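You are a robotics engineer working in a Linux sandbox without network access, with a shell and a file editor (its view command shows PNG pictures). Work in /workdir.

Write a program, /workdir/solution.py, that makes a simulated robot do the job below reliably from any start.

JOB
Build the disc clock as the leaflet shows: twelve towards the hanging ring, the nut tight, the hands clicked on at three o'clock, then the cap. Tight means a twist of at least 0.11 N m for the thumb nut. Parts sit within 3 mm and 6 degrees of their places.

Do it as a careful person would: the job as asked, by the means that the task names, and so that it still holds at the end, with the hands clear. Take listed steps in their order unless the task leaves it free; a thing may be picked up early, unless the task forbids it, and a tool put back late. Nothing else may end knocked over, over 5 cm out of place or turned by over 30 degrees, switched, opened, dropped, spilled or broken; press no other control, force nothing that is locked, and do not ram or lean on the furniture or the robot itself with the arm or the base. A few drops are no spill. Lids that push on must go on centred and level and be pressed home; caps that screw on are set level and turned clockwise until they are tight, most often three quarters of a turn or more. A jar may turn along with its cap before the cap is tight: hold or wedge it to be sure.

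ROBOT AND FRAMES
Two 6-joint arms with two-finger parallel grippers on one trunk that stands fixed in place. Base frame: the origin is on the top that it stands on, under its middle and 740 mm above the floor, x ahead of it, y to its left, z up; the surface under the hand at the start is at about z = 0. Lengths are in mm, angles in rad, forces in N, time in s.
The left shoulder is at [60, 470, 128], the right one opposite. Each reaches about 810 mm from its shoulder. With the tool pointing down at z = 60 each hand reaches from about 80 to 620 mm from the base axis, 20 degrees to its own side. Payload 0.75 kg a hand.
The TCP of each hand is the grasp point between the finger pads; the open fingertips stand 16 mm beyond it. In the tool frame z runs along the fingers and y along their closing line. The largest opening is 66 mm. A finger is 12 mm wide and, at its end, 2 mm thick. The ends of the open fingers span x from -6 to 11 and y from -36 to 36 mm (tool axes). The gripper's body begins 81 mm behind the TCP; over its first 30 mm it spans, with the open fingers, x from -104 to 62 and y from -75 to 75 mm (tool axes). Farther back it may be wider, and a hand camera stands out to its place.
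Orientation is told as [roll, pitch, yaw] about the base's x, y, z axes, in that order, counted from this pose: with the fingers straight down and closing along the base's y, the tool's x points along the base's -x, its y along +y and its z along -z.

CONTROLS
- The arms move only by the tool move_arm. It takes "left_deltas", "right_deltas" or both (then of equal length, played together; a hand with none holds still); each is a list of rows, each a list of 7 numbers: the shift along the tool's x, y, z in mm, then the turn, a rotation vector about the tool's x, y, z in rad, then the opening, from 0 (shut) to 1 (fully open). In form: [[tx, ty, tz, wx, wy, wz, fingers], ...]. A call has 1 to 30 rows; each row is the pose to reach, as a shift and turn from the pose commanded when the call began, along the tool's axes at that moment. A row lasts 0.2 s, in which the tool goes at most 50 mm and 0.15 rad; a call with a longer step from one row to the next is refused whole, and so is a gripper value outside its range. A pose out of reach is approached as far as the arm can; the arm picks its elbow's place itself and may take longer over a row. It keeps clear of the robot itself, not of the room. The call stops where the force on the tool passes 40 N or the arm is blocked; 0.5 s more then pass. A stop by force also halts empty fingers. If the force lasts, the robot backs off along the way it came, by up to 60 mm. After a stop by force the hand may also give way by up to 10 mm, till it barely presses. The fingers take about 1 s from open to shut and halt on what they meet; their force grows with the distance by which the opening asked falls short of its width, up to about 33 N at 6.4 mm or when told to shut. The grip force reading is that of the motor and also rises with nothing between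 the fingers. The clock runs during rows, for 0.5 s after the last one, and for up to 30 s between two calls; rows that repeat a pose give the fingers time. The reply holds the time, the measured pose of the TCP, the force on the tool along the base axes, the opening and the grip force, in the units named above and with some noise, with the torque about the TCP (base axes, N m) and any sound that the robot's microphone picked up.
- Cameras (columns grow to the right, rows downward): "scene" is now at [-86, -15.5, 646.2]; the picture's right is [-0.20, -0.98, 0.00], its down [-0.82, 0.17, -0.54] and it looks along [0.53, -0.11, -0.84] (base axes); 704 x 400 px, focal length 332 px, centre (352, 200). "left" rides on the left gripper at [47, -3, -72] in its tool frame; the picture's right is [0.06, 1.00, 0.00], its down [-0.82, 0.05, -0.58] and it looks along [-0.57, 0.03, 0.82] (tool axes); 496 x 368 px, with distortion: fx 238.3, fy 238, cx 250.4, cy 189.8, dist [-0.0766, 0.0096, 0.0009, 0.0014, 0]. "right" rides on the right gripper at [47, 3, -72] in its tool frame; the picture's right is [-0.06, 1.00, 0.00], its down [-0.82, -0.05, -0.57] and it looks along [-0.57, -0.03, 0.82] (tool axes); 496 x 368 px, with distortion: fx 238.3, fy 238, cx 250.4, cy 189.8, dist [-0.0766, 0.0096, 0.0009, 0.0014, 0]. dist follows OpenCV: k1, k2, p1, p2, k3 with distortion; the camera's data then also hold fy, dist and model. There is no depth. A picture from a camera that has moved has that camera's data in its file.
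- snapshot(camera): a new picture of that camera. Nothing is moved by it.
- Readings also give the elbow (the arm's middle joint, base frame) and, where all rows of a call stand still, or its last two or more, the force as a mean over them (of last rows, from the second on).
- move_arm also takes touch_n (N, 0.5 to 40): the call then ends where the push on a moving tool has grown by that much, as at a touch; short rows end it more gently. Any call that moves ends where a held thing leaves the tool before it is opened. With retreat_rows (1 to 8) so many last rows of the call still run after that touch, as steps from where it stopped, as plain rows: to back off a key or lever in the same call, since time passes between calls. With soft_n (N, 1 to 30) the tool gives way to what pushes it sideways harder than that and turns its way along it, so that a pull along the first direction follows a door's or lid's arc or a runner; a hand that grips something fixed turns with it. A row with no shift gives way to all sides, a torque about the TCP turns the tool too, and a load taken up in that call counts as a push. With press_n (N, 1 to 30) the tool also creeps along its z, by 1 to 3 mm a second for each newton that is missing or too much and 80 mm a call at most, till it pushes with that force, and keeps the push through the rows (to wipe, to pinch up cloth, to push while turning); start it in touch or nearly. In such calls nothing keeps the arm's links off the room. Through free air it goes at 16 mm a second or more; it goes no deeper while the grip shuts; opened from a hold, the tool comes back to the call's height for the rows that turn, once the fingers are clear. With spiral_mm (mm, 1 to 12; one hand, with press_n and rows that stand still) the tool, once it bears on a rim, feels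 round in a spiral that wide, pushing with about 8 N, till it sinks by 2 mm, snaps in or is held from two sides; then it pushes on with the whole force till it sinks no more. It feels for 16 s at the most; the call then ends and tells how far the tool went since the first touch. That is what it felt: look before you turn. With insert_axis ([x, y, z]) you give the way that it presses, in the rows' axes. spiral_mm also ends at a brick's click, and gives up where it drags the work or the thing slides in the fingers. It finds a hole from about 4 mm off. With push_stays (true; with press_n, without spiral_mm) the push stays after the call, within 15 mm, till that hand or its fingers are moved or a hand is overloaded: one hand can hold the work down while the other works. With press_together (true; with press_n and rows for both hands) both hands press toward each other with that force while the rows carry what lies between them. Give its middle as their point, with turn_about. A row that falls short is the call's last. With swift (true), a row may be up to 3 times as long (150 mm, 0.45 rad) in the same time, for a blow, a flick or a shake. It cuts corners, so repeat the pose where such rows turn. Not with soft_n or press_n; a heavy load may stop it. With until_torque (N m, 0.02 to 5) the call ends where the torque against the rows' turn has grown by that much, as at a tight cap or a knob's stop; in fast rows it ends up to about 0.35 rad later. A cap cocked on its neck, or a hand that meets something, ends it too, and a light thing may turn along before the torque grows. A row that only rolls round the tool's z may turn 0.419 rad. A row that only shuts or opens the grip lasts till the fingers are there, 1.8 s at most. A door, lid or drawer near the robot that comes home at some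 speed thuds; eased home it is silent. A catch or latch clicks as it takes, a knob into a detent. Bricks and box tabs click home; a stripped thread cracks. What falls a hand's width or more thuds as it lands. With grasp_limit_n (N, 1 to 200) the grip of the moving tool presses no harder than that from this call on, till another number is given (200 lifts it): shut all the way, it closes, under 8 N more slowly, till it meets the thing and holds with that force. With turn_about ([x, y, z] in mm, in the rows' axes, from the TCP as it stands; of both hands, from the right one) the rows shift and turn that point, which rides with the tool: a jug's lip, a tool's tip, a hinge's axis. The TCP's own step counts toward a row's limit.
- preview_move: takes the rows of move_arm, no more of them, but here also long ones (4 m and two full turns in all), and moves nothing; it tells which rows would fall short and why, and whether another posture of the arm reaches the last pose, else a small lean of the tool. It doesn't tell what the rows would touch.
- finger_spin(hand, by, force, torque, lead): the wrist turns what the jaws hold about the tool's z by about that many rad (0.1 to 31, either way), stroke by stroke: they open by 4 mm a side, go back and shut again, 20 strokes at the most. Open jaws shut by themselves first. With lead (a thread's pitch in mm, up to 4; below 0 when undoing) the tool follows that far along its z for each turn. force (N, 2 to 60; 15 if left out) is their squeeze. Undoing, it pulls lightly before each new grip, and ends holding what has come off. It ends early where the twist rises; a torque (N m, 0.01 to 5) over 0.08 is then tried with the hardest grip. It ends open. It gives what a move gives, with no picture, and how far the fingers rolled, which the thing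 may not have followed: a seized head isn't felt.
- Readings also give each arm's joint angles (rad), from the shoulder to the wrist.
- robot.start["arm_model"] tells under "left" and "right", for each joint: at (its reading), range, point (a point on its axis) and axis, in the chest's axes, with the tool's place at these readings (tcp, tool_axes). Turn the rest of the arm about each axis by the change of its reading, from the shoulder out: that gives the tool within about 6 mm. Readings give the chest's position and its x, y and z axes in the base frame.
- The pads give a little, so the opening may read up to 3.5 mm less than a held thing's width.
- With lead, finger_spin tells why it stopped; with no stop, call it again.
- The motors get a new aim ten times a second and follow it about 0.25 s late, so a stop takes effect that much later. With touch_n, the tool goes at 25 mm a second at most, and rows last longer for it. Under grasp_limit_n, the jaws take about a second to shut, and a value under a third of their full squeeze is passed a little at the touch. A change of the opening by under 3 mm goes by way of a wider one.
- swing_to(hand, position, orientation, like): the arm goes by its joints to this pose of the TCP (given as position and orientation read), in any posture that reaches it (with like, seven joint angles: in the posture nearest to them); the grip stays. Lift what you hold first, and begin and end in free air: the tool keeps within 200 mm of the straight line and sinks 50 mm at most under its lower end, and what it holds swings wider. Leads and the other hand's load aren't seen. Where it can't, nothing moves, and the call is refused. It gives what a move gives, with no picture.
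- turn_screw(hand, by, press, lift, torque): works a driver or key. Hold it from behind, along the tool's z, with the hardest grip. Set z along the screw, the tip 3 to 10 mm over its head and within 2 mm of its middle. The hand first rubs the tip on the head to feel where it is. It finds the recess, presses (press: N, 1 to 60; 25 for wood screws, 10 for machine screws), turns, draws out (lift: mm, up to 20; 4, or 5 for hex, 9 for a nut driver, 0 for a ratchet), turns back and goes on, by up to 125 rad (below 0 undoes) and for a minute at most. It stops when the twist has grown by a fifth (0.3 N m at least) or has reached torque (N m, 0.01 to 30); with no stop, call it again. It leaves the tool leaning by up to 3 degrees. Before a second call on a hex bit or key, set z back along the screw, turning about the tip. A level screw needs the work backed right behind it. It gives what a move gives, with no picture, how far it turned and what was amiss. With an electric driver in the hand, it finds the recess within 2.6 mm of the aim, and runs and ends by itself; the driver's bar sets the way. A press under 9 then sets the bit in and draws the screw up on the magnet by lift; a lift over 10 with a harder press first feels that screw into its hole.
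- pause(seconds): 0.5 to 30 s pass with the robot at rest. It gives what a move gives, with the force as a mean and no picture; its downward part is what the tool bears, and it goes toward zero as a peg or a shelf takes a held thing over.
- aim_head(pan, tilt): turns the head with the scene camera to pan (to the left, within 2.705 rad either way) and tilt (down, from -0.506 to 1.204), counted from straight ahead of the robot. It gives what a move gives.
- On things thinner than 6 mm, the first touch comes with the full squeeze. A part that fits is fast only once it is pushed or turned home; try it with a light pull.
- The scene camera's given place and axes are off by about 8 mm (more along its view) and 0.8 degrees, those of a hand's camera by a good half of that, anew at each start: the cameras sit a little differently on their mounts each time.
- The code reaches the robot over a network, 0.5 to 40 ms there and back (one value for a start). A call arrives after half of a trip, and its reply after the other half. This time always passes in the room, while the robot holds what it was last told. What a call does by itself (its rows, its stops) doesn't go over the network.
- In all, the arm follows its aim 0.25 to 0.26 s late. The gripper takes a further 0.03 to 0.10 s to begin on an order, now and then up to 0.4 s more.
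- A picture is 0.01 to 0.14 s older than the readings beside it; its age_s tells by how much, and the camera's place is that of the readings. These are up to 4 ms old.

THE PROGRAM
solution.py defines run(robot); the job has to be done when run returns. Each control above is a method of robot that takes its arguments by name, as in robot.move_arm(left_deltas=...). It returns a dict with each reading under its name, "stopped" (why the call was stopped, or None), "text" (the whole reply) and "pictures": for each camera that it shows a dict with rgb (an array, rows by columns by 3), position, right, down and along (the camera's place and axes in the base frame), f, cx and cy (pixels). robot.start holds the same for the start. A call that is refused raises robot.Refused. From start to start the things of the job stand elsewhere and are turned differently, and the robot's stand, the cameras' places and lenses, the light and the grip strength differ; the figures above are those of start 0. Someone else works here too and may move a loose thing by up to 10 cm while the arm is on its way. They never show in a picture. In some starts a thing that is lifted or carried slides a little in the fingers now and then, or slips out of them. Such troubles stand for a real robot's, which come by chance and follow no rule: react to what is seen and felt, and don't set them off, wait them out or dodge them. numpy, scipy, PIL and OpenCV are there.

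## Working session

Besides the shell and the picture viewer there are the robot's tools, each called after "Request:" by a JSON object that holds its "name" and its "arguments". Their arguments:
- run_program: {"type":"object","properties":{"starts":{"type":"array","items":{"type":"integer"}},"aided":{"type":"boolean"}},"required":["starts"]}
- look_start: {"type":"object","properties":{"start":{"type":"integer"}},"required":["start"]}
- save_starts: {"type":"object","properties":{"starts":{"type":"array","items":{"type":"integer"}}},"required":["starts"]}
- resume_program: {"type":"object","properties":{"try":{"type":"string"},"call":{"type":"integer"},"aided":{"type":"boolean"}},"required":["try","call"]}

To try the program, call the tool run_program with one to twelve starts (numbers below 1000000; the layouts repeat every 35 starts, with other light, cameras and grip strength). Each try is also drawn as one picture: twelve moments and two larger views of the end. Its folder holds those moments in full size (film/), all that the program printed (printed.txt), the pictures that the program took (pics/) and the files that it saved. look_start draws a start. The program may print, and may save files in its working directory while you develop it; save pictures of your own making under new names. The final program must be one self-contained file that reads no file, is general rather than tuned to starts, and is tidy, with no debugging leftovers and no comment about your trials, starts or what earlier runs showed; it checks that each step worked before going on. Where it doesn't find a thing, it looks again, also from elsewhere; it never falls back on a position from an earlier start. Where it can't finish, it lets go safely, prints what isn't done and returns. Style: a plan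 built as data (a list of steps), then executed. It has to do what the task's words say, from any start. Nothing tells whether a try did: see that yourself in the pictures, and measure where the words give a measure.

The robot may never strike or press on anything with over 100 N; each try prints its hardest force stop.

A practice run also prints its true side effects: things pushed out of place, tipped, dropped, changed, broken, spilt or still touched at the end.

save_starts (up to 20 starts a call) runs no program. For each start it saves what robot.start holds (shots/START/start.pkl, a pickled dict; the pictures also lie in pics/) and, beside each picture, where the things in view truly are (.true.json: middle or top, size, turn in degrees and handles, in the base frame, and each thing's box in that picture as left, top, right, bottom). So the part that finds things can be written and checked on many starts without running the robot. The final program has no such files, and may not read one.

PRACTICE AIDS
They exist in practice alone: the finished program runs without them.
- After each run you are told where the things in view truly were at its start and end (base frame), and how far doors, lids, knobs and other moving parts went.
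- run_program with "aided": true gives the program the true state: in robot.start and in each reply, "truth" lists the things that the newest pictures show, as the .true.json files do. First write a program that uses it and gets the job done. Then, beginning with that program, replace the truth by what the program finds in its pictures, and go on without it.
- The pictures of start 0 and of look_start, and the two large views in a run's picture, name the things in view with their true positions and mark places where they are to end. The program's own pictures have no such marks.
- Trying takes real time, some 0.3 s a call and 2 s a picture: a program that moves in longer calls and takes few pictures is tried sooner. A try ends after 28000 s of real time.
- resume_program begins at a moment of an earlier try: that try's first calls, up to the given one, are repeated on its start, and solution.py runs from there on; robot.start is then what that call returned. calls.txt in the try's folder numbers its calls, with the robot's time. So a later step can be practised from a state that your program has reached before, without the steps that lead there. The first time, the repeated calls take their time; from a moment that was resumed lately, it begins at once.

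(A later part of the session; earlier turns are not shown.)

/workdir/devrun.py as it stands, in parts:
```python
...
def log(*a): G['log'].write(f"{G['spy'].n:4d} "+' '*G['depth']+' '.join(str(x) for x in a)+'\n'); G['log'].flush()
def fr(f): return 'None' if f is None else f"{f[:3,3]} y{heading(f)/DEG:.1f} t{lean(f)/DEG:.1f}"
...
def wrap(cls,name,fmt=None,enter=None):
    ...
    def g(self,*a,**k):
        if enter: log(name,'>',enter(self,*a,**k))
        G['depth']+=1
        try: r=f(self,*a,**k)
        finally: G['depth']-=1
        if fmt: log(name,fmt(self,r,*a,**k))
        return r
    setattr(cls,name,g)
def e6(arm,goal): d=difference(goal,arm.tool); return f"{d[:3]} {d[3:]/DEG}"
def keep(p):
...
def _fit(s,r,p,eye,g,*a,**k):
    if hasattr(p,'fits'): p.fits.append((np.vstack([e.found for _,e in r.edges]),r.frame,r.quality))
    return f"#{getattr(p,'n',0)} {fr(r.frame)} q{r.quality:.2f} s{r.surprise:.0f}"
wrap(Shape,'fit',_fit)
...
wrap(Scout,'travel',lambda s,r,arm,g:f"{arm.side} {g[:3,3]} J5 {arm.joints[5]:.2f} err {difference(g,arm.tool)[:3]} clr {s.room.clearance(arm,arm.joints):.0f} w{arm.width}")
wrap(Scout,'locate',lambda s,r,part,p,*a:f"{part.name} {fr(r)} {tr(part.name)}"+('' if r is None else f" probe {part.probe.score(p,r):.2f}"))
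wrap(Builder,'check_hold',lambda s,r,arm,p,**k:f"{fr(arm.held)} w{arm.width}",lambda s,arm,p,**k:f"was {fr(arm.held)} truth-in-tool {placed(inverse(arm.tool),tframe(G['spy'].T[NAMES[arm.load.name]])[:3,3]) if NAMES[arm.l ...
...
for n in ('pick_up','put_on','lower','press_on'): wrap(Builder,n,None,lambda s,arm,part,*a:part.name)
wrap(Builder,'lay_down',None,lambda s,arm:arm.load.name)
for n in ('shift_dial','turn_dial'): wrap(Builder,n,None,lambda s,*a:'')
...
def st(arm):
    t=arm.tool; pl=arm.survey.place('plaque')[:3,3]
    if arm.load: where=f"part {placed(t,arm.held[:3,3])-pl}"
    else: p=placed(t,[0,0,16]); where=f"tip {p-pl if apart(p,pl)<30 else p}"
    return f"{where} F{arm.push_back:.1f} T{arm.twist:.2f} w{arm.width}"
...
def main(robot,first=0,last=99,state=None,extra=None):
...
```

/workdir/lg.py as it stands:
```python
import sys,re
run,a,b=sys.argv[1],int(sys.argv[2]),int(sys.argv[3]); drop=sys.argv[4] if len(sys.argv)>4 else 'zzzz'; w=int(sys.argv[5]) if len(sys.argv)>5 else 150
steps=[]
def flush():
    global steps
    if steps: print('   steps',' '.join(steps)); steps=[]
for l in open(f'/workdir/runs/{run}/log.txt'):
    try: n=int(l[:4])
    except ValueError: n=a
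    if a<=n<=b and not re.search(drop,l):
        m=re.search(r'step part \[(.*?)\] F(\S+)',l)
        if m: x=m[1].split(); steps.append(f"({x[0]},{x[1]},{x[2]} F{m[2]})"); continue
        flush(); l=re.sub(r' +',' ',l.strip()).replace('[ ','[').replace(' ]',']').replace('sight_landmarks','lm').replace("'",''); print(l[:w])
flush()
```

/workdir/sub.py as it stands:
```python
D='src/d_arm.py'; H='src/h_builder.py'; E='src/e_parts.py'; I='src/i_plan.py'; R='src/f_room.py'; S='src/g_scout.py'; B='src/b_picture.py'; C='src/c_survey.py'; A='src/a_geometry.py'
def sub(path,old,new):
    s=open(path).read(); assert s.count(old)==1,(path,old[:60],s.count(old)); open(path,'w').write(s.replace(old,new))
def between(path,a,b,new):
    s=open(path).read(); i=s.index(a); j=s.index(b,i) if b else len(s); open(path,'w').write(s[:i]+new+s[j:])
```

Request:
{"name": "run_program", "arguments": {"starts": [40,42,46,51,59,62,64,65,67,68,35,37], "aided": true}}

```text
start 40: the program ran to its end; ended at 63 s after 28 calls; force stops 0; side effects: none; picture: runs/038_start40/film.png
truly, at the start (base frame, mm): clock plaque middle [205.0, 35.0, 10.0], turned 104.0 degrees; rubber spacer middle [318.0, -207.0, 9.0], turned -130.0 degrees; painted dial middle [198.0, 274.0, 35.0], turned -44.0 degrees; brass washer middle [273.0, -260.0, 18.0], turned -90.0 degrees; clock movement middle [405.0, -303.0, 31.0], turned 79.0 degrees; thumb nut middle [200.0, -275.0, 14.0], turned -48.0 degrees; hour hand middle [138.0, -194.0, 21.0], turned -90.0 degrees; minute hand middle [147.0, -125.0, 21.0], turned -90.0 degrees; centre cap middle [276.0, -161.0, 15.0], turned 104.0 degrees; clock leaflet middle [435.0, 105.0, 133.0], turned -90.0 degrees; clock parts board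 middle [198.0, -185.0, 12.0], turned -90.0 degrees; dial rest middle [198.0, 274.0, 18.0], turned -69.0 degrees
truly, at the end (base frame, mm): clock plaque middle [205.0, 35.0, 10.0], turned 104.0 degrees; rubber spacer middle [318.0, -207.0, 9.0], turned -130.0 degrees; painted dial middle [198.0, 274.0, 35.0], turned -44.0 degrees; brass washer middle [273.0, -260.0, 18.0], turned -90.0 degrees; clock movement middle [405.0, -303.0, 31.0], turned 79.0 degrees; thumb nut middle [200.0, -275.0, 14.0], turned -48.0 degrees; hour hand middle [138.0, -194.0, 21.0], turned -90.0 degrees; minute hand middle [147.0, -125.0, 21.0], turned -90.0 degrees; clock parts board middle [198.0, -185.0, 12.0], turned -90.0 degrees; dial rest middle [198.0, 274.0, 18.0], turned -69.0 degrees; clock leaflet middle [435.0, 105.0, 133.0], turned -90.0 degrees; brush box middle [270.0, -723.0, 10.0], turned 1.0 degrees
FAIL TypeError("<lambda>() got an unexpected keyword argument 'seen'") 0@0 1@4 2@13 3@13 4@23 5@23 28
[] real 69 cpu 4

start 42: the program ran to its end; ended at 62 s after 27 calls; force stops 0; side effects: none; picture: runs/038_start42/film.png
truly, at the start (base frame, mm): clock plaque middle [158.0, 43.0, 10.0], turned -172.0 degrees; rubber spacer middle [299.0, 0.0, 5.0], turned 26.0 degrees; painted dial middle [149.0, 252.0, 35.0], turned -69.0 degrees; brass washer middle [278.0, -262.0, 18.0], turned -91.0 degrees; clock movement middle [76.0, -279.0, 36.0], turned -19.0 degrees; thumb nut middle [194.0, -260.0, 14.0], turned -55.0 degrees; hour hand middle [144.0, -195.0, 21.0], turned -91.0 degrees; minute hand middle [153.0, -126.0, 21.0], turned -91.0 degrees; centre cap middle [236.0, -225.0, 15.0], turned 154.0 degrees; clock leaflet middle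 [439.0, 21.0, 133.0], turned -91.0 degrees; clock parts board middle [204.0, -186.0, 12.0], turned -91.0 degrees; dial rest middle [149.0, 252.0, 18.0], turned -94.0 degrees
truly, at the end (base frame, mm): clock plaque middle [158.0, 43.0, 10.0], turned -172.0 degrees; rubber spacer middle [299.0, 0.0, 5.0], turned 26.0 degrees; painted dial middle [149.0, 252.0, 35.0], turned -69.0 degrees; brass washer middle [278.0, -262.0, 18.0], turned -91.0 degrees; clock movement middle [76.0, -279.0, 36.0], turned -19.0 degrees; thumb nut middle [194.0, -260.0, 14.0], turned -55.0 degrees; hour hand middle [144.0, -195.0, 21.0], turned -91.0 degrees; minute hand middle [153.0, -126.0, 21.0], turned -91.0 degrees; clock parts board middle [204.0, -186.0, 12.0], turned -91.0 degrees; dial rest middle [149.0, 252.0, 18.0], turned -94.0 degrees; clock leaflet middle [439.0, 21.0, 133.0], turned -91.0 degrees
FAIL TypeError("<lambda>() got an unexpected keyword argument 'seen'") 0@0 1@4 2@12 3@12 4@23 5@23 27
[] real 66 cpu 4

start 46: the program ran to its end; ended at 72 s after 31 calls; force stops 0; side effects: none; picture: runs/038_start46/film.png
truly, at the start (base frame, mm): clock plaque middle [228.0, 39.0, 10.0], turned -166.0 degrees; rubber spacer middle [325.0, -188.0, 5.0], turned 176.0 degrees; painted dial middle [180.0, 242.0, 35.0], turned -58.0 degrees; brass washer middle [273.0, -260.0, 18.0], turned -90.0 degrees; clock movement middle [91.0, -299.0, 38.0], turned -54.0 degrees; thumb nut middle [192.0, -243.0, 14.0], turned -13.0 degrees; hour hand middle [138.0, -194.0, 21.0], turned -90.0 degrees; minute hand middle [147.0, -125.0, 21.0], turned -90.0 degrees; clock leaflet middle [444.0, 111.0, 133.0], turned -88.0 degrees; clock parts board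 middle [198.0, -185.0, 12.0], turned -90.0 degrees; dial rest middle [180.0, 242.0, 18.0], turned -83.0 degrees
truly, at the end (base frame, mm): clock plaque middle [228.0, 39.0, 10.0], turned -166.0 degrees; rubber spacer middle [325.0, -188.0, 5.0], turned 176.0 degrees; painted dial middle [180.0, 242.0, 35.0], turned -58.0 degrees; brass washer middle [273.0, -260.0, 18.0], turned -90.0 degrees; clock movement middle [20.0, -320.0, 31.0], turned -58.0 degrees; thumb nut middle [192.0, -243.0, 14.0], turned -13.0 degrees; hour hand middle [138.0, -194.0, 21.0], turned -90.0 degrees; minute hand middle [147.0, -125.0, 21.0], turned -90.0 degrees; clock parts board middle [198.0, -185.0, 12.0], turned -90.0 degrees; dial rest middle [180.0, 242.0, 18.0], turned -83.0 degrees; clock leaflet middle [444.0, 111.0, 133.0], turned -88.0 degrees
FAIL TypeError("<lambda>() got an unexpected keyword argument 'seen'") 0@0 1@4 2@12 3@12 4@23 5@23 31
[] real 76 cpu 4

start 51: the program ran to its end; ended at 61 s after 27 calls; force stops 0; side effects: none; picture: runs/038_start51/film.png
truly, at the start (base frame, mm): clock plaque middle [182.0, 39.0, 10.0], turned 178.0 degrees; rubber spacer middle [258.0, -169.0, 14.0], turned -147.0 degrees; painted dial middle [139.0, 251.0, 35.0], turned -56.0 degrees; brass washer middle [273.0, -260.0, 18.0], turned -90.0 degrees; clock movement middle [110.0, -307.0, 37.0], turned -54.0 degrees; thumb nut middle [182.0, -278.0, 14.0], turned 41.0 degrees; hour hand middle [138.0, -194.0, 21.0], turned -90.0 degrees; minute hand middle [147.0, -125.0, 21.0], turned -90.0 degrees; clock leaflet middle [439.0, 120.0, 133.0], turned -87.0 degrees; clock parts board middle [198.0, -185.0, 12.0], turned -90.0 degrees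; dial rest middle [139.0, 251.0, 18.0], turned -81.0 degrees
truly, at the end (base frame, mm): clock plaque middle [182.0, 39.0, 10.0], turned 178.0 degrees; rubber spacer middle [258.0, -169.0, 14.0], turned -147.0 degrees; painted dial middle [139.0, 251.0, 35.0], turned -56.0 degrees; brass washer middle [273.0, -260.0, 18.0], turned -90.0 degrees; clock movement middle [110.0, -307.0, 37.0], turned -54.0 degrees; thumb nut middle [182.0, -278.0, 14.0], turned 41.0 degrees; hour hand middle [138.0, -194.0, 21.0], turned -90.0 degrees; minute hand middle [147.0, -125.0, 21.0], turned -90.0 degrees; centre cap middle [182.0, -195.0, 15.0], turned -144.0 degrees; clock parts board middle [198.0, -185.0, 12.0], turned -90.0 degrees; dial rest middle [139.0, 251.0, 18.0], turned -81.0 degrees; clock leaflet middle [439.0, 120.0, 133.0], turned -87.0 degrees; brush box middle [270.0, -723.0, 10.0], turned 1.0 degrees
FAIL TypeError("<lambda>() got an unexpected keyword argument 'seen'") 0@0 1@4 2@12 3@12 4@23 5@23 27
[] real 63 cpu 4

start 59: the program ran to its end; ended at 59 s after 26 calls; force stops 0; side effects: none; picture: runs/038_start59/film.png
truly, at the start (base frame, mm): clock plaque middle [188.0, 36.0, 10.0], turned 108.0 degrees; rubber spacer middle [292.0, -363.0, 5.0], turned -124.0 degrees; painted dial middle [168.0, 243.0, 35.0], turned -70.0 degrees; brass washer middle [273.0, -260.0, 18.0], turned -90.0 degrees; clock movement middle [68.0, -249.0, 36.0], turned 116.0 degrees; thumb nut middle [168.0, -289.0, 14.0], turned 9.0 degrees; hour hand middle [138.0, -194.0, 21.0], turned -90.0 degrees; minute hand middle [147.0, -125.0, 21.0], turned -90.0 degrees; centre cap middle [263.0, -187.0, 15.0], turned 39.0 degrees; clock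 leaflet middle [441.0, 66.0, 133.0], turned -93.0 degrees; clock parts board middle [198.0, -185.0, 12.0], turned -90.0 degrees; dial rest middle [168.0, 243.0, 18.0], turned -95.0 degrees
truly, at the end (base frame, mm): clock plaque middle [188.0, 36.0, 10.0], turned 108.0 degrees; rubber spacer middle [292.0, -363.0, 5.0], turned -124.0 degrees; painted dial middle [168.0, 243.0, 35.0], turned -70.0 degrees; brass washer middle [273.0, -260.0, 18.0], turned -90.0 degrees; clock movement middle [68.0, -249.0, 36.0], turned 116.0 degrees; thumb nut middle [168.0, -289.0, 14.0], turned 9.0 degrees; hour hand middle [138.0, -194.0, 21.0], turned -90.0 degrees; minute hand middle [147.0, -125.0, 21.0], turned -90.0 degrees; centre cap middle [263.0, -187.0, 15.0], turned 39.0 degrees; clock parts board middle [198.0, -185.0, 12.0], turned -90.0 degrees; dial rest middle [168.0, 243.0, 18.0], turned -95.0 degrees; clock leaflet middle [441.0, 66.0, 133.0], turned -93.0 degrees
FAIL TypeError("<lambda>() got an unexpected keyword argument 'seen'") 0@0 1@4 2@12 3@12 4@22 5@22 26
[] real 62 cpu 4

start 62: the program ran to its end; ended at 61 s after 27 calls; force stops 0; side effects: none; picture: runs/038_start62/film.png
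truly, at the start (base frame, mm): clock plaque middle [169.0, 19.0, 10.0], turned -98.0 degrees; rubber spacer middle [298.0, -253.0, 5.0], turned 97.0 degrees; painted dial middle [139.0, 205.0, 35.0], turned -69.0 degrees; brass washer middle [218.0, -314.0, 18.0], turned -93.0 degrees; clock movement middle [199.0, -140.0, 40.0], turned 80.0 degrees; thumb nut middle [168.0, -338.0, 14.0], turned -81.0 degrees; hour hand middle [86.0, -242.0, 21.0], turned -93.0 degrees; minute hand middle [98.0, -173.0, 21.0], turned -93.0 degrees; centre cap middle [145.0, -276.0, 15.0], turned 85.0 degrees; clock leaflet middle [383.0, 25.0, 133.0], turned -92.0 degrees; clock parts board middle [147.0, -235.0, 12.0], turned -93.0 degrees; dial rest middle [139.0, 205.0, 18.0], turned -94.0 degrees
truly, at the end (base frame, mm): clock plaque middle [169.0, 19.0, 10.0], turned -98.0 degrees; rubber spacer middle [298.0, -253.0, 5.0], turned 97.0 degrees; painted dial middle [139.0, 205.0, 35.0], turned -69.0 degrees; brass washer middle [218.0, -314.0, 18.0], turned -93.0 degrees; clock movement middle [199.0, -140.0, 40.0], turned 80.0 degrees; thumb nut middle [168.0, -338.0, 14.0], turned -81.0 degrees; hour hand middle [86.0, -242.0, 21.0], turned -93.0 degrees; minute hand middle [98.0, -173.0, 21.0], turned -93.0 degrees; clock parts board middle [147.0, -235.0, 12.0], turned -93.0 degrees; clock leaflet middle [383.0, 25.0, 133.0], turned -92.0 degrees; dial rest middle [139.0, 205.0, 18.0], turned -94.0 degrees
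FAIL TypeError("<lambda>() got an unexpected keyword argument 'seen'") 0@0 1@4 2@12 3@12 4@23 5@23 27
[] real 69 cpu 4

start 64: the program ran to its end; ended at 60 s after 27 calls; force stops 0; side effects: none; picture: runs/038_start64/film.png
truly, at the start (base frame, mm): clock plaque middle [216.0, 52.0, 10.0], turned -93.0 degrees; rubber spacer middle [178.0, -305.0, 9.0], turned -177.0 degrees; painted dial middle [199.0, 264.0, 35.0], turned -54.0 degrees; brass washer middle [273.0, -260.0, 18.0], turned -90.0 degrees; clock movement middle [224.0, -129.0, 40.0], turned 93.0 degrees; thumb nut middle [213.0, -260.0, 14.0], turned -90.0 degrees; hour hand middle [138.0, -194.0, 21.0], turned -90.0 degrees; minute hand middle [147.0, -125.0, 21.0], turned -90.0 degrees; clock leaflet middle [425.0, 27.0, 133.0], turned -90.0 degrees; clock parts board middle [198.0, -185.0, 12.0], turned -90.0 degrees; dial rest middle [199.0, 264.0, 18.0], turned -79.0 degrees
truly, at the end (base frame, mm): clock plaque middle [216.0, 52.0, 10.0], turned -93.0 degrees; rubber spacer middle [178.0, -305.0, 9.0], turned -177.0 degrees; painted dial middle [199.0, 264.0, 35.0], turned -54.0 degrees; brass washer middle [273.0, -260.0, 18.0], turned -90.0 degrees; clock movement middle [224.0, -129.0, 40.0], turned 93.0 degrees; thumb nut middle [213.0, -260.0, 14.0], turned -90.0 degrees; hour hand middle [138.0, -194.0, 21.0], turned -90.0 degrees; minute hand middle [147.0, -125.0, 21.0], turned -90.0 degrees; centre cap middle [198.0, -221.0, 15.0], turned -68.0 degrees; clock parts board middle [198.0, -185.0, 12.0], turned -90.0 degrees; clock leaflet middle [425.0, 27.0, 133.0], turned -90.0 degrees; dial rest middle [199.0, 264.0, 18.0], turned -79.0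 degrees
FAIL TypeError("<lambda>() got an unexpected keyword argument 'seen'") 0@0 1@4 2@12 3@12 4@23 5@23 27
[] real 64 cpu 4

start 65: the program ran to its end; ended at 58 s after 26 calls; force stops 0; side effects: none; picture: runs/038_start65/film.png
truly, at the start (base frame, mm): clock plaque middle [196.0, 47.0, 10.0], turned -4.0 degrees; rubber spacer middle [336.0, -276.0, 5.0], turned 177.0 degrees; painted dial middle [136.0, 237.0, 35.0], turned -45.0 degrees; brass washer middle [273.0, -260.0, 18.0], turned -90.0 degrees; clock movement middle [75.0, -227.0, 37.0], turned 156.0 degrees; thumb nut middle [186.0, -255.0, 14.0], turned 118.0 degrees; hour hand middle [138.0, -194.0, 21.0], turned -90.0 degrees; minute hand middle [147.0, -125.0, 21.0], turned -90.0 degrees; centre cap middle [243.0, -185.0, 15.0], turned -92.0 degrees; clock leaflet middle [423.0, 128.0, 133.0], turned -92.0 degrees; clock parts board middle [198.0, -185.0, 12.0], turned -90.0 degrees; dial rest middle [136.0, 237.0, 18.0], turned -70.0 degrees
truly, at the end (base frame, mm): clock plaque middle [196.0, 47.0, 10.0], turned -4.0 degrees; rubber spacer middle [336.0, -276.0, 5.0], turned 177.0 degrees; painted dial middle [136.0, 237.0, 35.0], turned -45.0 degrees; brass washer middle [273.0, -260.0, 18.0], turned -90.0 degrees; clock movement middle [75.0, -227.0, 37.0], turned 156.0 degrees; thumb nut middle [186.0, -255.0, 14.0], turned 118.0 degrees; hour hand middle [138.0, -194.0, 21.0], turned -90.0 degrees; minute hand middle [147.0, -125.0, 21.0], turned -90.0 degrees; clock parts board middle [198.0, -185.0, 12.0], turned -90.0 degrees; dial rest middle [136.0, 237.0, 18.0], turned -70.0 degrees; clock leaflet middle [423.0, 128.0, 133.0], turned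 -92.0 degrees
FAIL TypeError("<lambda>() got an unexpected keyword argument 'seen'") 0@0 1@4 2@11 3@11 4@22 5@22 26
[] real 63 cpu 4

start 67: the program ran to its end; ended at 60 s after 27 calls; force stops 0; side effects: none; picture: runs/038_start67/film.png
truly, at the start (base frame, mm): clock plaque middle [180.0, 21.0, 10.0], turned -88.0 degrees; rubber spacer middle [70.0, -130.0, 5.0], turned -97.0 degrees; painted dial middle [199.0, 282.0, 35.0], turned -91.0 degrees; brass washer middle [273.0, -260.0, 18.0], turned -90.0 degrees; clock movement middle [290.0, -138.0, 40.0], turned -177.0 degrees; thumb nut middle [228.0, -286.0, 14.0], turned -76.0 degrees; hour hand middle [138.0, -194.0, 21.0], turned -90.0 degrees; minute hand middle [147.0, -125.0, 21.0], turned -90.0 degrees; centre cap middle [202.0, -237.0, 15.0], turned 129.0 degrees; clock leaflet middle [444.0, 53.0, 133.0], turned -92.0 degrees; dial rest middle [199.0, 282.0, 18.0], turned -116.0 degrees; clock parts board middle [198.0, -185.0, 12.0], turned -90.0 degrees
truly, at the end (base frame, mm): clock plaque middle [180.0, 21.0, 10.0], turned -88.0 degrees; rubber spacer middle [70.0, -130.0, 5.0], turned -97.0 degrees; painted dial middle [199.0, 282.0, 35.0], turned -91.0 degrees; brass washer middle [273.0, -260.0, 18.0], turned -90.0 degrees; clock movement middle [290.0, -138.0, 40.0], turned -177.0 degrees; thumb nut middle [228.0, -286.0, 14.0], turned -76.0 degrees; hour hand middle [138.0, -194.0, 21.0], turned -90.0 degrees; minute hand middle [147.0, -125.0, 21.0], turned -90.0 degrees; clock parts board middle [198.0, -185.0, 12.0], turned -90.0 degrees; clock leaflet middle [444.0, 53.0, 133.0], turned -92.0 degrees; dial rest middle [199.0, 282.0, 18.0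], turned -116.0 degrees
FAIL TypeError("<lambda>() got an unexpected keyword argument 'seen'") 0@0 1@4 2@12 3@12 4@23 5@23 27
[] real 65 cpu 3

start 68: the program ran to its end; ended at 61 s after 27 calls; force stops 0; side effects: none; picture: runs/038_start68/film.png
truly, at the start (base frame, mm): clock plaque middle [212.0, 63.0, 10.0], turned -91.0 degrees; rubber spacer middle [172.0, -356.0, 5.0], turned 86.0 degrees; painted dial middle [189.0, 274.0, 35.0], turned -56.0 degrees; brass washer middle [285.0, -232.0, 18.0], turned -85.0 degrees; clock movement middle [295.0, -86.0, 40.0], turned -179.0 degrees; thumb nut middle [188.0, -209.0, 14.0], turned -171.0 degrees; hour hand middle [145.0, -178.0, 21.0], turned -85.0 degrees; minute hand middle [148.0, -108.0, 21.0], turned -85.0 degrees; centre cap middle [178.0, -168.0, 15.0], turned 120.0 degrees; clock leaflet middle [444.0, 35.0, 133.0], turned -88.0 degrees; clock parts board middle [204.0, -164.0, 12.0], turned -85.0 degrees; dial rest middle [189.0, 274.0, 18.0], turned -81.0 degrees
truly, at the end (base frame, mm): clock plaque middle [212.0, 63.0, 10.0], turned -91.0 degrees; rubber spacer middle [172.0, -356.0, 5.0], turned 86.0 degrees; painted dial middle [189.0, 274.0, 35.0], turned -56.0 degrees; brass washer middle [285.0, -232.0, 18.0], turned -85.0 degrees; clock movement middle [295.0, -86.0, 40.0], turned -179.0 degrees; thumb nut middle [188.0, -209.0, 14.0], turned -171.0 degrees; hour hand middle [145.0, -178.0, 21.0], turned -85.0 degrees; minute hand middle [148.0, -108.0, 21.0], turned -85.0 degrees; centre cap middle [178.0, -168.0, 15.0], turned 120.0 degrees; clock parts board middle [204.0, -164.0, 12.0], turned -85.0 degrees; clock leaflet middle [444.0,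 35.0, 133.0], turned -88.0 degrees; dial rest middle [189.0, 274.0, 18.0], turned -81.0 degrees
FAIL TypeError("<lambda>() got an unexpected keyword argument 'seen'") 0@0 1@4 2@12 3@12 4@23 5@23 27
[] real 67 cpu 4

start 35: the program ran to its end; ended at 69 s after 29 calls; force stops 0; side effects: none; picture: runs/038_start35/film.png
truly, at the start (base frame, mm): clock plaque middle [211.0, -20.0, 10.0], turned -5.0 degrees; rubber spacer middle [219.0, -431.0, 5.0], turned -90.0 degrees; painted dial middle [150.0, 224.0, 35.0], turned -39.0 degrees; brass washer middle [273.0, -310.0, 18.0], turned -90.0 degrees; clock movement middle [364.0, -285.0, 31.0], turned -158.0 degrees; thumb nut middle [163.0, -303.0, 14.0], turned 6.0 degrees; hour hand middle [138.0, -244.0, 21.0], turned -90.0 degrees; minute hand middle [147.0, -175.0, 21.0], turned -90.0 degrees; centre cap middle [277.0, -234.0, 15.0], turned -91.0 degrees; clock leaflet middle [431.0, -10.0, 133.0], turned -91.0 degrees; dial rest middle [150.0, 224.0, 18.0], turned -64.0 degrees; clock parts board middle [198.0, -235.0, 12.0], turned -90.0 degrees
truly, at the end (base frame, mm): clock plaque middle [211.0, -20.0, 10.0], turned -5.0 degrees; rubber spacer middle [219.0, -431.0, 5.0], turned -90.0 degrees; painted dial middle [150.0, 224.0, 35.0], turned -39.0 degrees; brass washer middle [273.0, -310.0, 18.0], turned -90.0 degrees; clock movement middle [364.0, -285.0, 31.0], turned -158.0 degrees; thumb nut middle [163.0, -303.0, 14.0], turned 6.0 degrees; hour hand middle [138.0, -244.0, 21.0], turned -90.0 degrees; minute hand middle [147.0, -175.0, 21.0], turned -90.0 degrees; centre cap middle [277.0, -234.0, 15.0], turned -91.0 degrees; clock parts board middle [198.0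, -235.0, 12.0], turned -90.0 degrees; dial rest middle [150.0, 224.0, 18.0], turned -64.0 degrees; clock leaflet middle [431.0, -10.0, 133.0], turned -91.0 degrees
FAIL TypeError("<lambda>() got an unexpected keyword argument 'seen'") 0@0 1@4 2@12 3@12 4@23 5@23 29
[] real 73 cpu 4

start 37: the program ran to its end; ended at 62 s after 27 calls; force stops 0; side effects: none; picture: runs/038_start37/film.png
truly, at the start (base frame, mm): clock plaque middle [156.0, 12.0, 10.0], turned -88.0 degrees; rubber spacer middle [61.0, -116.0, 5.0], turned 11.0 degrees; painted dial middle [166.0, 192.0, 35.0], turned -84.0 degrees; brass washer middle [215.0, -315.0, 18.0], turned -91.0 degrees; clock movement middle [221.0, -143.0, 40.0], turned 33.0 degrees; thumb nut middle [125.0, -270.0, 14.0], turned 130.0 degrees; hour hand middle [81.0, -248.0, 21.0], turned -91.0 degrees; minute hand middle [90.0, -179.0, 21.0], turned -91.0 degrees; centre cap middle [127.0, -229.0, 15.0], turned -25.0 degrees; clock parts board middle [141.0, -239.0, 12.0], turned -91.0 degrees; clock leaflet middle [389.0, -34.0, 133.0], turned -89.0 degrees; dial rest middle [166.0, 192.0, 18.0], turned -109.0 degrees
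truly, at the end (base frame, mm): clock plaque middle [156.0, 12.0, 10.0], turned -88.0 degrees; rubber spacer middle [61.0, -116.0, 5.0], turned 11.0 degrees; painted dial middle [166.0, 192.0, 35.0], turned -84.0 degrees; brass washer middle [215.0, -315.0, 18.0], turned -91.0 degrees; clock movement middle [221.0, -143.0, 40.0], turned 33.0 degrees; thumb nut middle [125.0, -270.0, 14.0], turned 130.0 degrees; hour hand middle [81.0, -248.0, 21.0], turned -91.0 degrees; minute hand middle [90.0, -179.0, 21.0], turned -91.0 degrees; centre cap middle [127.0, -229.0, 15.0], turned -25.0 degrees; clock parts board middle [141.0, -239.0, 12.0], turned -91.0 degrees; clock leaflet middle [389.0, -34.0, 133.0], turned -89.0 degrees; dial rest middle [166.0, 192.0, 18.0], turned -109.0 degrees
FAIL TypeError("<lambda>() got an unexpected keyword argument 'seen'") 0@0 1@4 2@12 3@12 4@23 5@23 27
[] real 69 cpu 4
```

```bash
cd /workdir && python3 - <<'E'
from sub import *
sub('devrun.py',"wrap(Scout,'locate',lambda s,r,part,p,*a:","wrap(Scout,'locate',lambda s,r,part,p,*a,**k:")
sub('devrun.py',"        if fmt: log(name,fmt(self,r,*a,**k))\n","""        try:
            if fmt: log(name,fmt(self,r,*a,**k))
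        except Exception as e: log(name,'LOGERR',repr(e))
""")
sub('devrun.py',"wrap(Builder,'lay_down'","wrap(Builder,'is_as_believed',lambda s,r,arm:f\"{r} {st(arm)}\")\nwrap(Builder,'lay_down'")
sub('devrun.py','''    return f"#{getattr(p,'n',0)} {fr(r.frame)} q{r.quality:.2f} s{r.surprise:.0f}"''','''    return f"#{getattr(p,'n',0)} {fr(r.frame)} q{r.quality:.2f} m{r.merit:.2f} s{r.surprise:.0f}"''')
E
python3 -m pyflakes lib.py 2>&1 | head; cat > solution.py <<'E'
import sys; sys.path.insert(0,'/workdir')
import devrun,lib
lib.ATTEMPTS=4
def run(robot): devrun.main(robot,15,99,'037_start6')
E
```

```text
python3.13: No module named pyflakes
```

Request:
{"name": "resume_program", "arguments": {"try": "037_start6", "call": 442, "aided": true}}

```text
start 6: the program ran to its end; ended at 836 s after 33 calls; force stops 0; side effects: none; picture: runs/039_start6/film.png
truly, at the start (base frame, mm): clock plaque middle [219.0, 54.0, 10.0], turned -77.0 degrees; rubber spacer middle [54.0, -179.0, 5.0], turned 48.0 degrees; painted dial middle [149.0, 254.0, 35.0], turned -91.0 degrees; brass washer middle [273.0, -260.0, 18.0], turned -90.0 degrees; clock movement middle [337.0, -292.0, 31.0], turned 177.0 degrees; thumb nut middle [222.0, -287.0, 14.0], turned -113.0 degrees; hour hand middle [138.0, -194.0, 21.0], turned -90.0 degrees; minute hand middle [147.0, -125.0, 21.0], turned -90.0 degrees; clock leaflet middle [438.0, 40.0, 133.0], turned -90.0 degrees; clock parts board middle [198.0, -185.0, 12.0], turned -90.0 degrees; dial rest middle [149.0, 254.0, 18.0], turned -116.0 degrees
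truly, at the end (base frame, mm): clock plaque middle [201.0, 28.0, 10.0], turned -96.0 degrees; painted dial middle [192.0, 28.0, 42.0], turned -97.0 degrees; clock movement middle [192.0, 29.0, 43.0], turned -96.0 degrees; thumb nut middle [192.0, 29.0, 44.0], turned 73.0 degrees; hour hand middle [190.0, 15.0, 55.0], turned -96.0 degrees; minute hand middle [215.0, 27.0, 64.0], turned -95.0 degrees; clock parts board middle [198.0, -185.0, 12.0], turned -90.0 degrees; dial rest middle [149.0, 254.0, 18.0], turned -116.0 degrees; clock leaflet middle [438.0, 40.0, 133.0], turned -90.0 degrees; brush box middle [270.0, -723.0, 10.0], turned 1.0 degrees
OK 15@442 16@474 end@475 [] snaps 4 pops 0
[] real 55 cpu 2
```

```bash
cd /workdir && python3 lg.py 039_start6 442 560 'sight_land|travel|search' 150; cat > solution.py <<'E'
import sys; sys.path.insert(0,'/workdir')
import devrun,lib
lib.ATTEMPTS=4
def run(robot): devrun.main(robot)
E
```

```text
442 ===== 15 press the cap on
444 fit #444 [165.4 -255.6 8.9] y0.0 t0.1 q1.00 m0.90 s0
444 locate cap [165.4 -255.6 8.9] y0.0 t0.1 <[158. -259. 9.] y66 t0> probe 1.00
444 pick_up > cap
446 fit #446 [165.6 -256.1 8.8] y0.0 t0.1 q1.00 m0.84 s0
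446 fit #446 [165.6 -256.1 8.8] y-0.0 t0.2 q1.00 m0.85 s0
446 locate cap [165.6 -256.1 8.8] y-0.0 t0.2 <[158. -259. 9.] y66 t0> probe 1.00
448 land [-0. -0.8 -2.2] tip [168.1 -255.4 25.1] F0.1 T0.01 w28.0
451 push 0 tip [168.6 -254.6 11.9] F-0.9 T-0.01 w28.0
451 come_down err [0.4 -0. 0.1] tip [168.6 -254.6 11.9] F-0.9 T-0.01 w28.0
452 grip 0 tip [168.8 -253.8 12.4] F-0.1 T0.02 w11.8
453 go err [0.3 1.2 3.4] part [-32.9 -289.3 26.] F-1.9 T0.03 w11.8
454 check_hold > was [3.4 0. 19.1] y-149.1 t0.1 truth-in-tool [12.1 0.3 19.1] <[158. -259. 26.] y65 t0>
454 fit #454 [3.7 0. 19.3] y-149.1 t0.1 q0.86 m0.64 s0
454 check_hold [3.7 0. 19.3] y-149.1 t0.1 w11.8
454 put_on > cap
456 check_hold > was [3.7 0. 19.3] y-149.1 t0.1 truth-in-tool [9.2 4.8 18.6] <[192. 31. 89.] y105 t0>
456 fit #456 [3.7 -0. 19.2] y-149.1 t0.1 q0.83 m0.72 s0
456 check_hold [3.7 -0. 19.2] y-149.1 t0.1 w11.8
462 land [-0.1 -1.2 -2.2] part [0.1 -0.7 74.9] F-0.8 T0.00 w11.8
463 check_hold > was [3.7 -0. 19.2] y-149.1 t0.1 truth-in-tool [8.8 4.3 18.9] <[193. 30. 75.] y106 t1>
463 fit #463 [3.4 0.2 20.5] y-149.1 t0.4 q0.69 m0.51 s1
463 fit #463 [4.7 0.2 17.3] y-149.1 t0.2 q0.86 m0.62 s0
463 fit #463 [7.6 0.1 15.7] y-145.3 t30.3 q0.58 m0.43 s0
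463 fit #463 [3.8 -0.1 19.1] y-149.1 t0.3 q0.83 m0.68 s0
463 fit #463 [5.7 0.4 17.6] y-148.1 t16.5 q0.77 m0.49 s4
463 fit #463 [3.2 0.1 20.8] y-149.1 t0.7 q0.69 m0.54 s1
463 fit #463 [5.7 -0.1 19.8] y-145.4 t29.9 q0.56 m0.43 s0
463 fit #463 [2.2 -0.1 23.] y-149.1 t0.3 q0.61 m0.54 s0
463 fit #463 [4.8 -0.5 21.8] y-145.4 t30.1 q0.56 m0.40 s0
463 fit #463 [1.4 0.1 24.9] y-149.1 t0.5 q0.55 m0.49 s1
463 fit #463 [4.3 0.4 23.2] y-146.1 t27.4 q0.38 m0.28 s5
463 fit #463 [5.6 0.5 27.2] y-149.1 t0.1 q0.00 m0.00 s0
463 fit #463 [8.6 0.1 26.] y-145.4 t30.1 q0.00 m0.00 s0
463 fit #463 [5.7 0.5 29.2] y-149.1 t0.1 q0.00 m0.00 s0
463 fit #463 [8.1 0. 28.] y-145.4 t30.1 q0.00 m0.00 s0
463 check_hold [3.4 0.2 20.5] y-149.1 t0.4 w11.8
463 is_as_believed True part [0. -0.6 73.5] F-0.8 T0.00 w11.8
463 lower > cap
   steps (-0.1,0.,72.5 F0.4) (0.1,0.9,72.4 F1.0) (0.2,0.2,69. F3.2)
467 push 3 part [0.1 0.2 68.9] F4.4 T0.01 w11.8
468 push 5 part [-0.3 -0.1 69.] F5.2 T-0.02 w11.8
469 !! heard: snap
469 push 7 part [-0.3 0.3 68.] F8.8 T0.01 w11.8
470 push 0 tip [0.2 1.7 72.4] F-3.6 T0.04 w11.8
471 grip 22.8 tip [0.4 2.5 74.] F-1.5 T-0.01 w22.7
472 go err [0.3 0.3 0.3] tip [0.7 2.7 92.4] F-1.0 T0.01 w22.7
474 fit #474 [197.5 30.6 71.5] y-5.3 t0.1 q0.82 m0.54 s0
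474 inspect cap [-0.3 -1.5 2.2] y-0.0 t0.1 <[192. 29. 69.] y105 t0> <[192. 28.9 0.] y-6 t0>
474 ===== 16 take the hands clear
```

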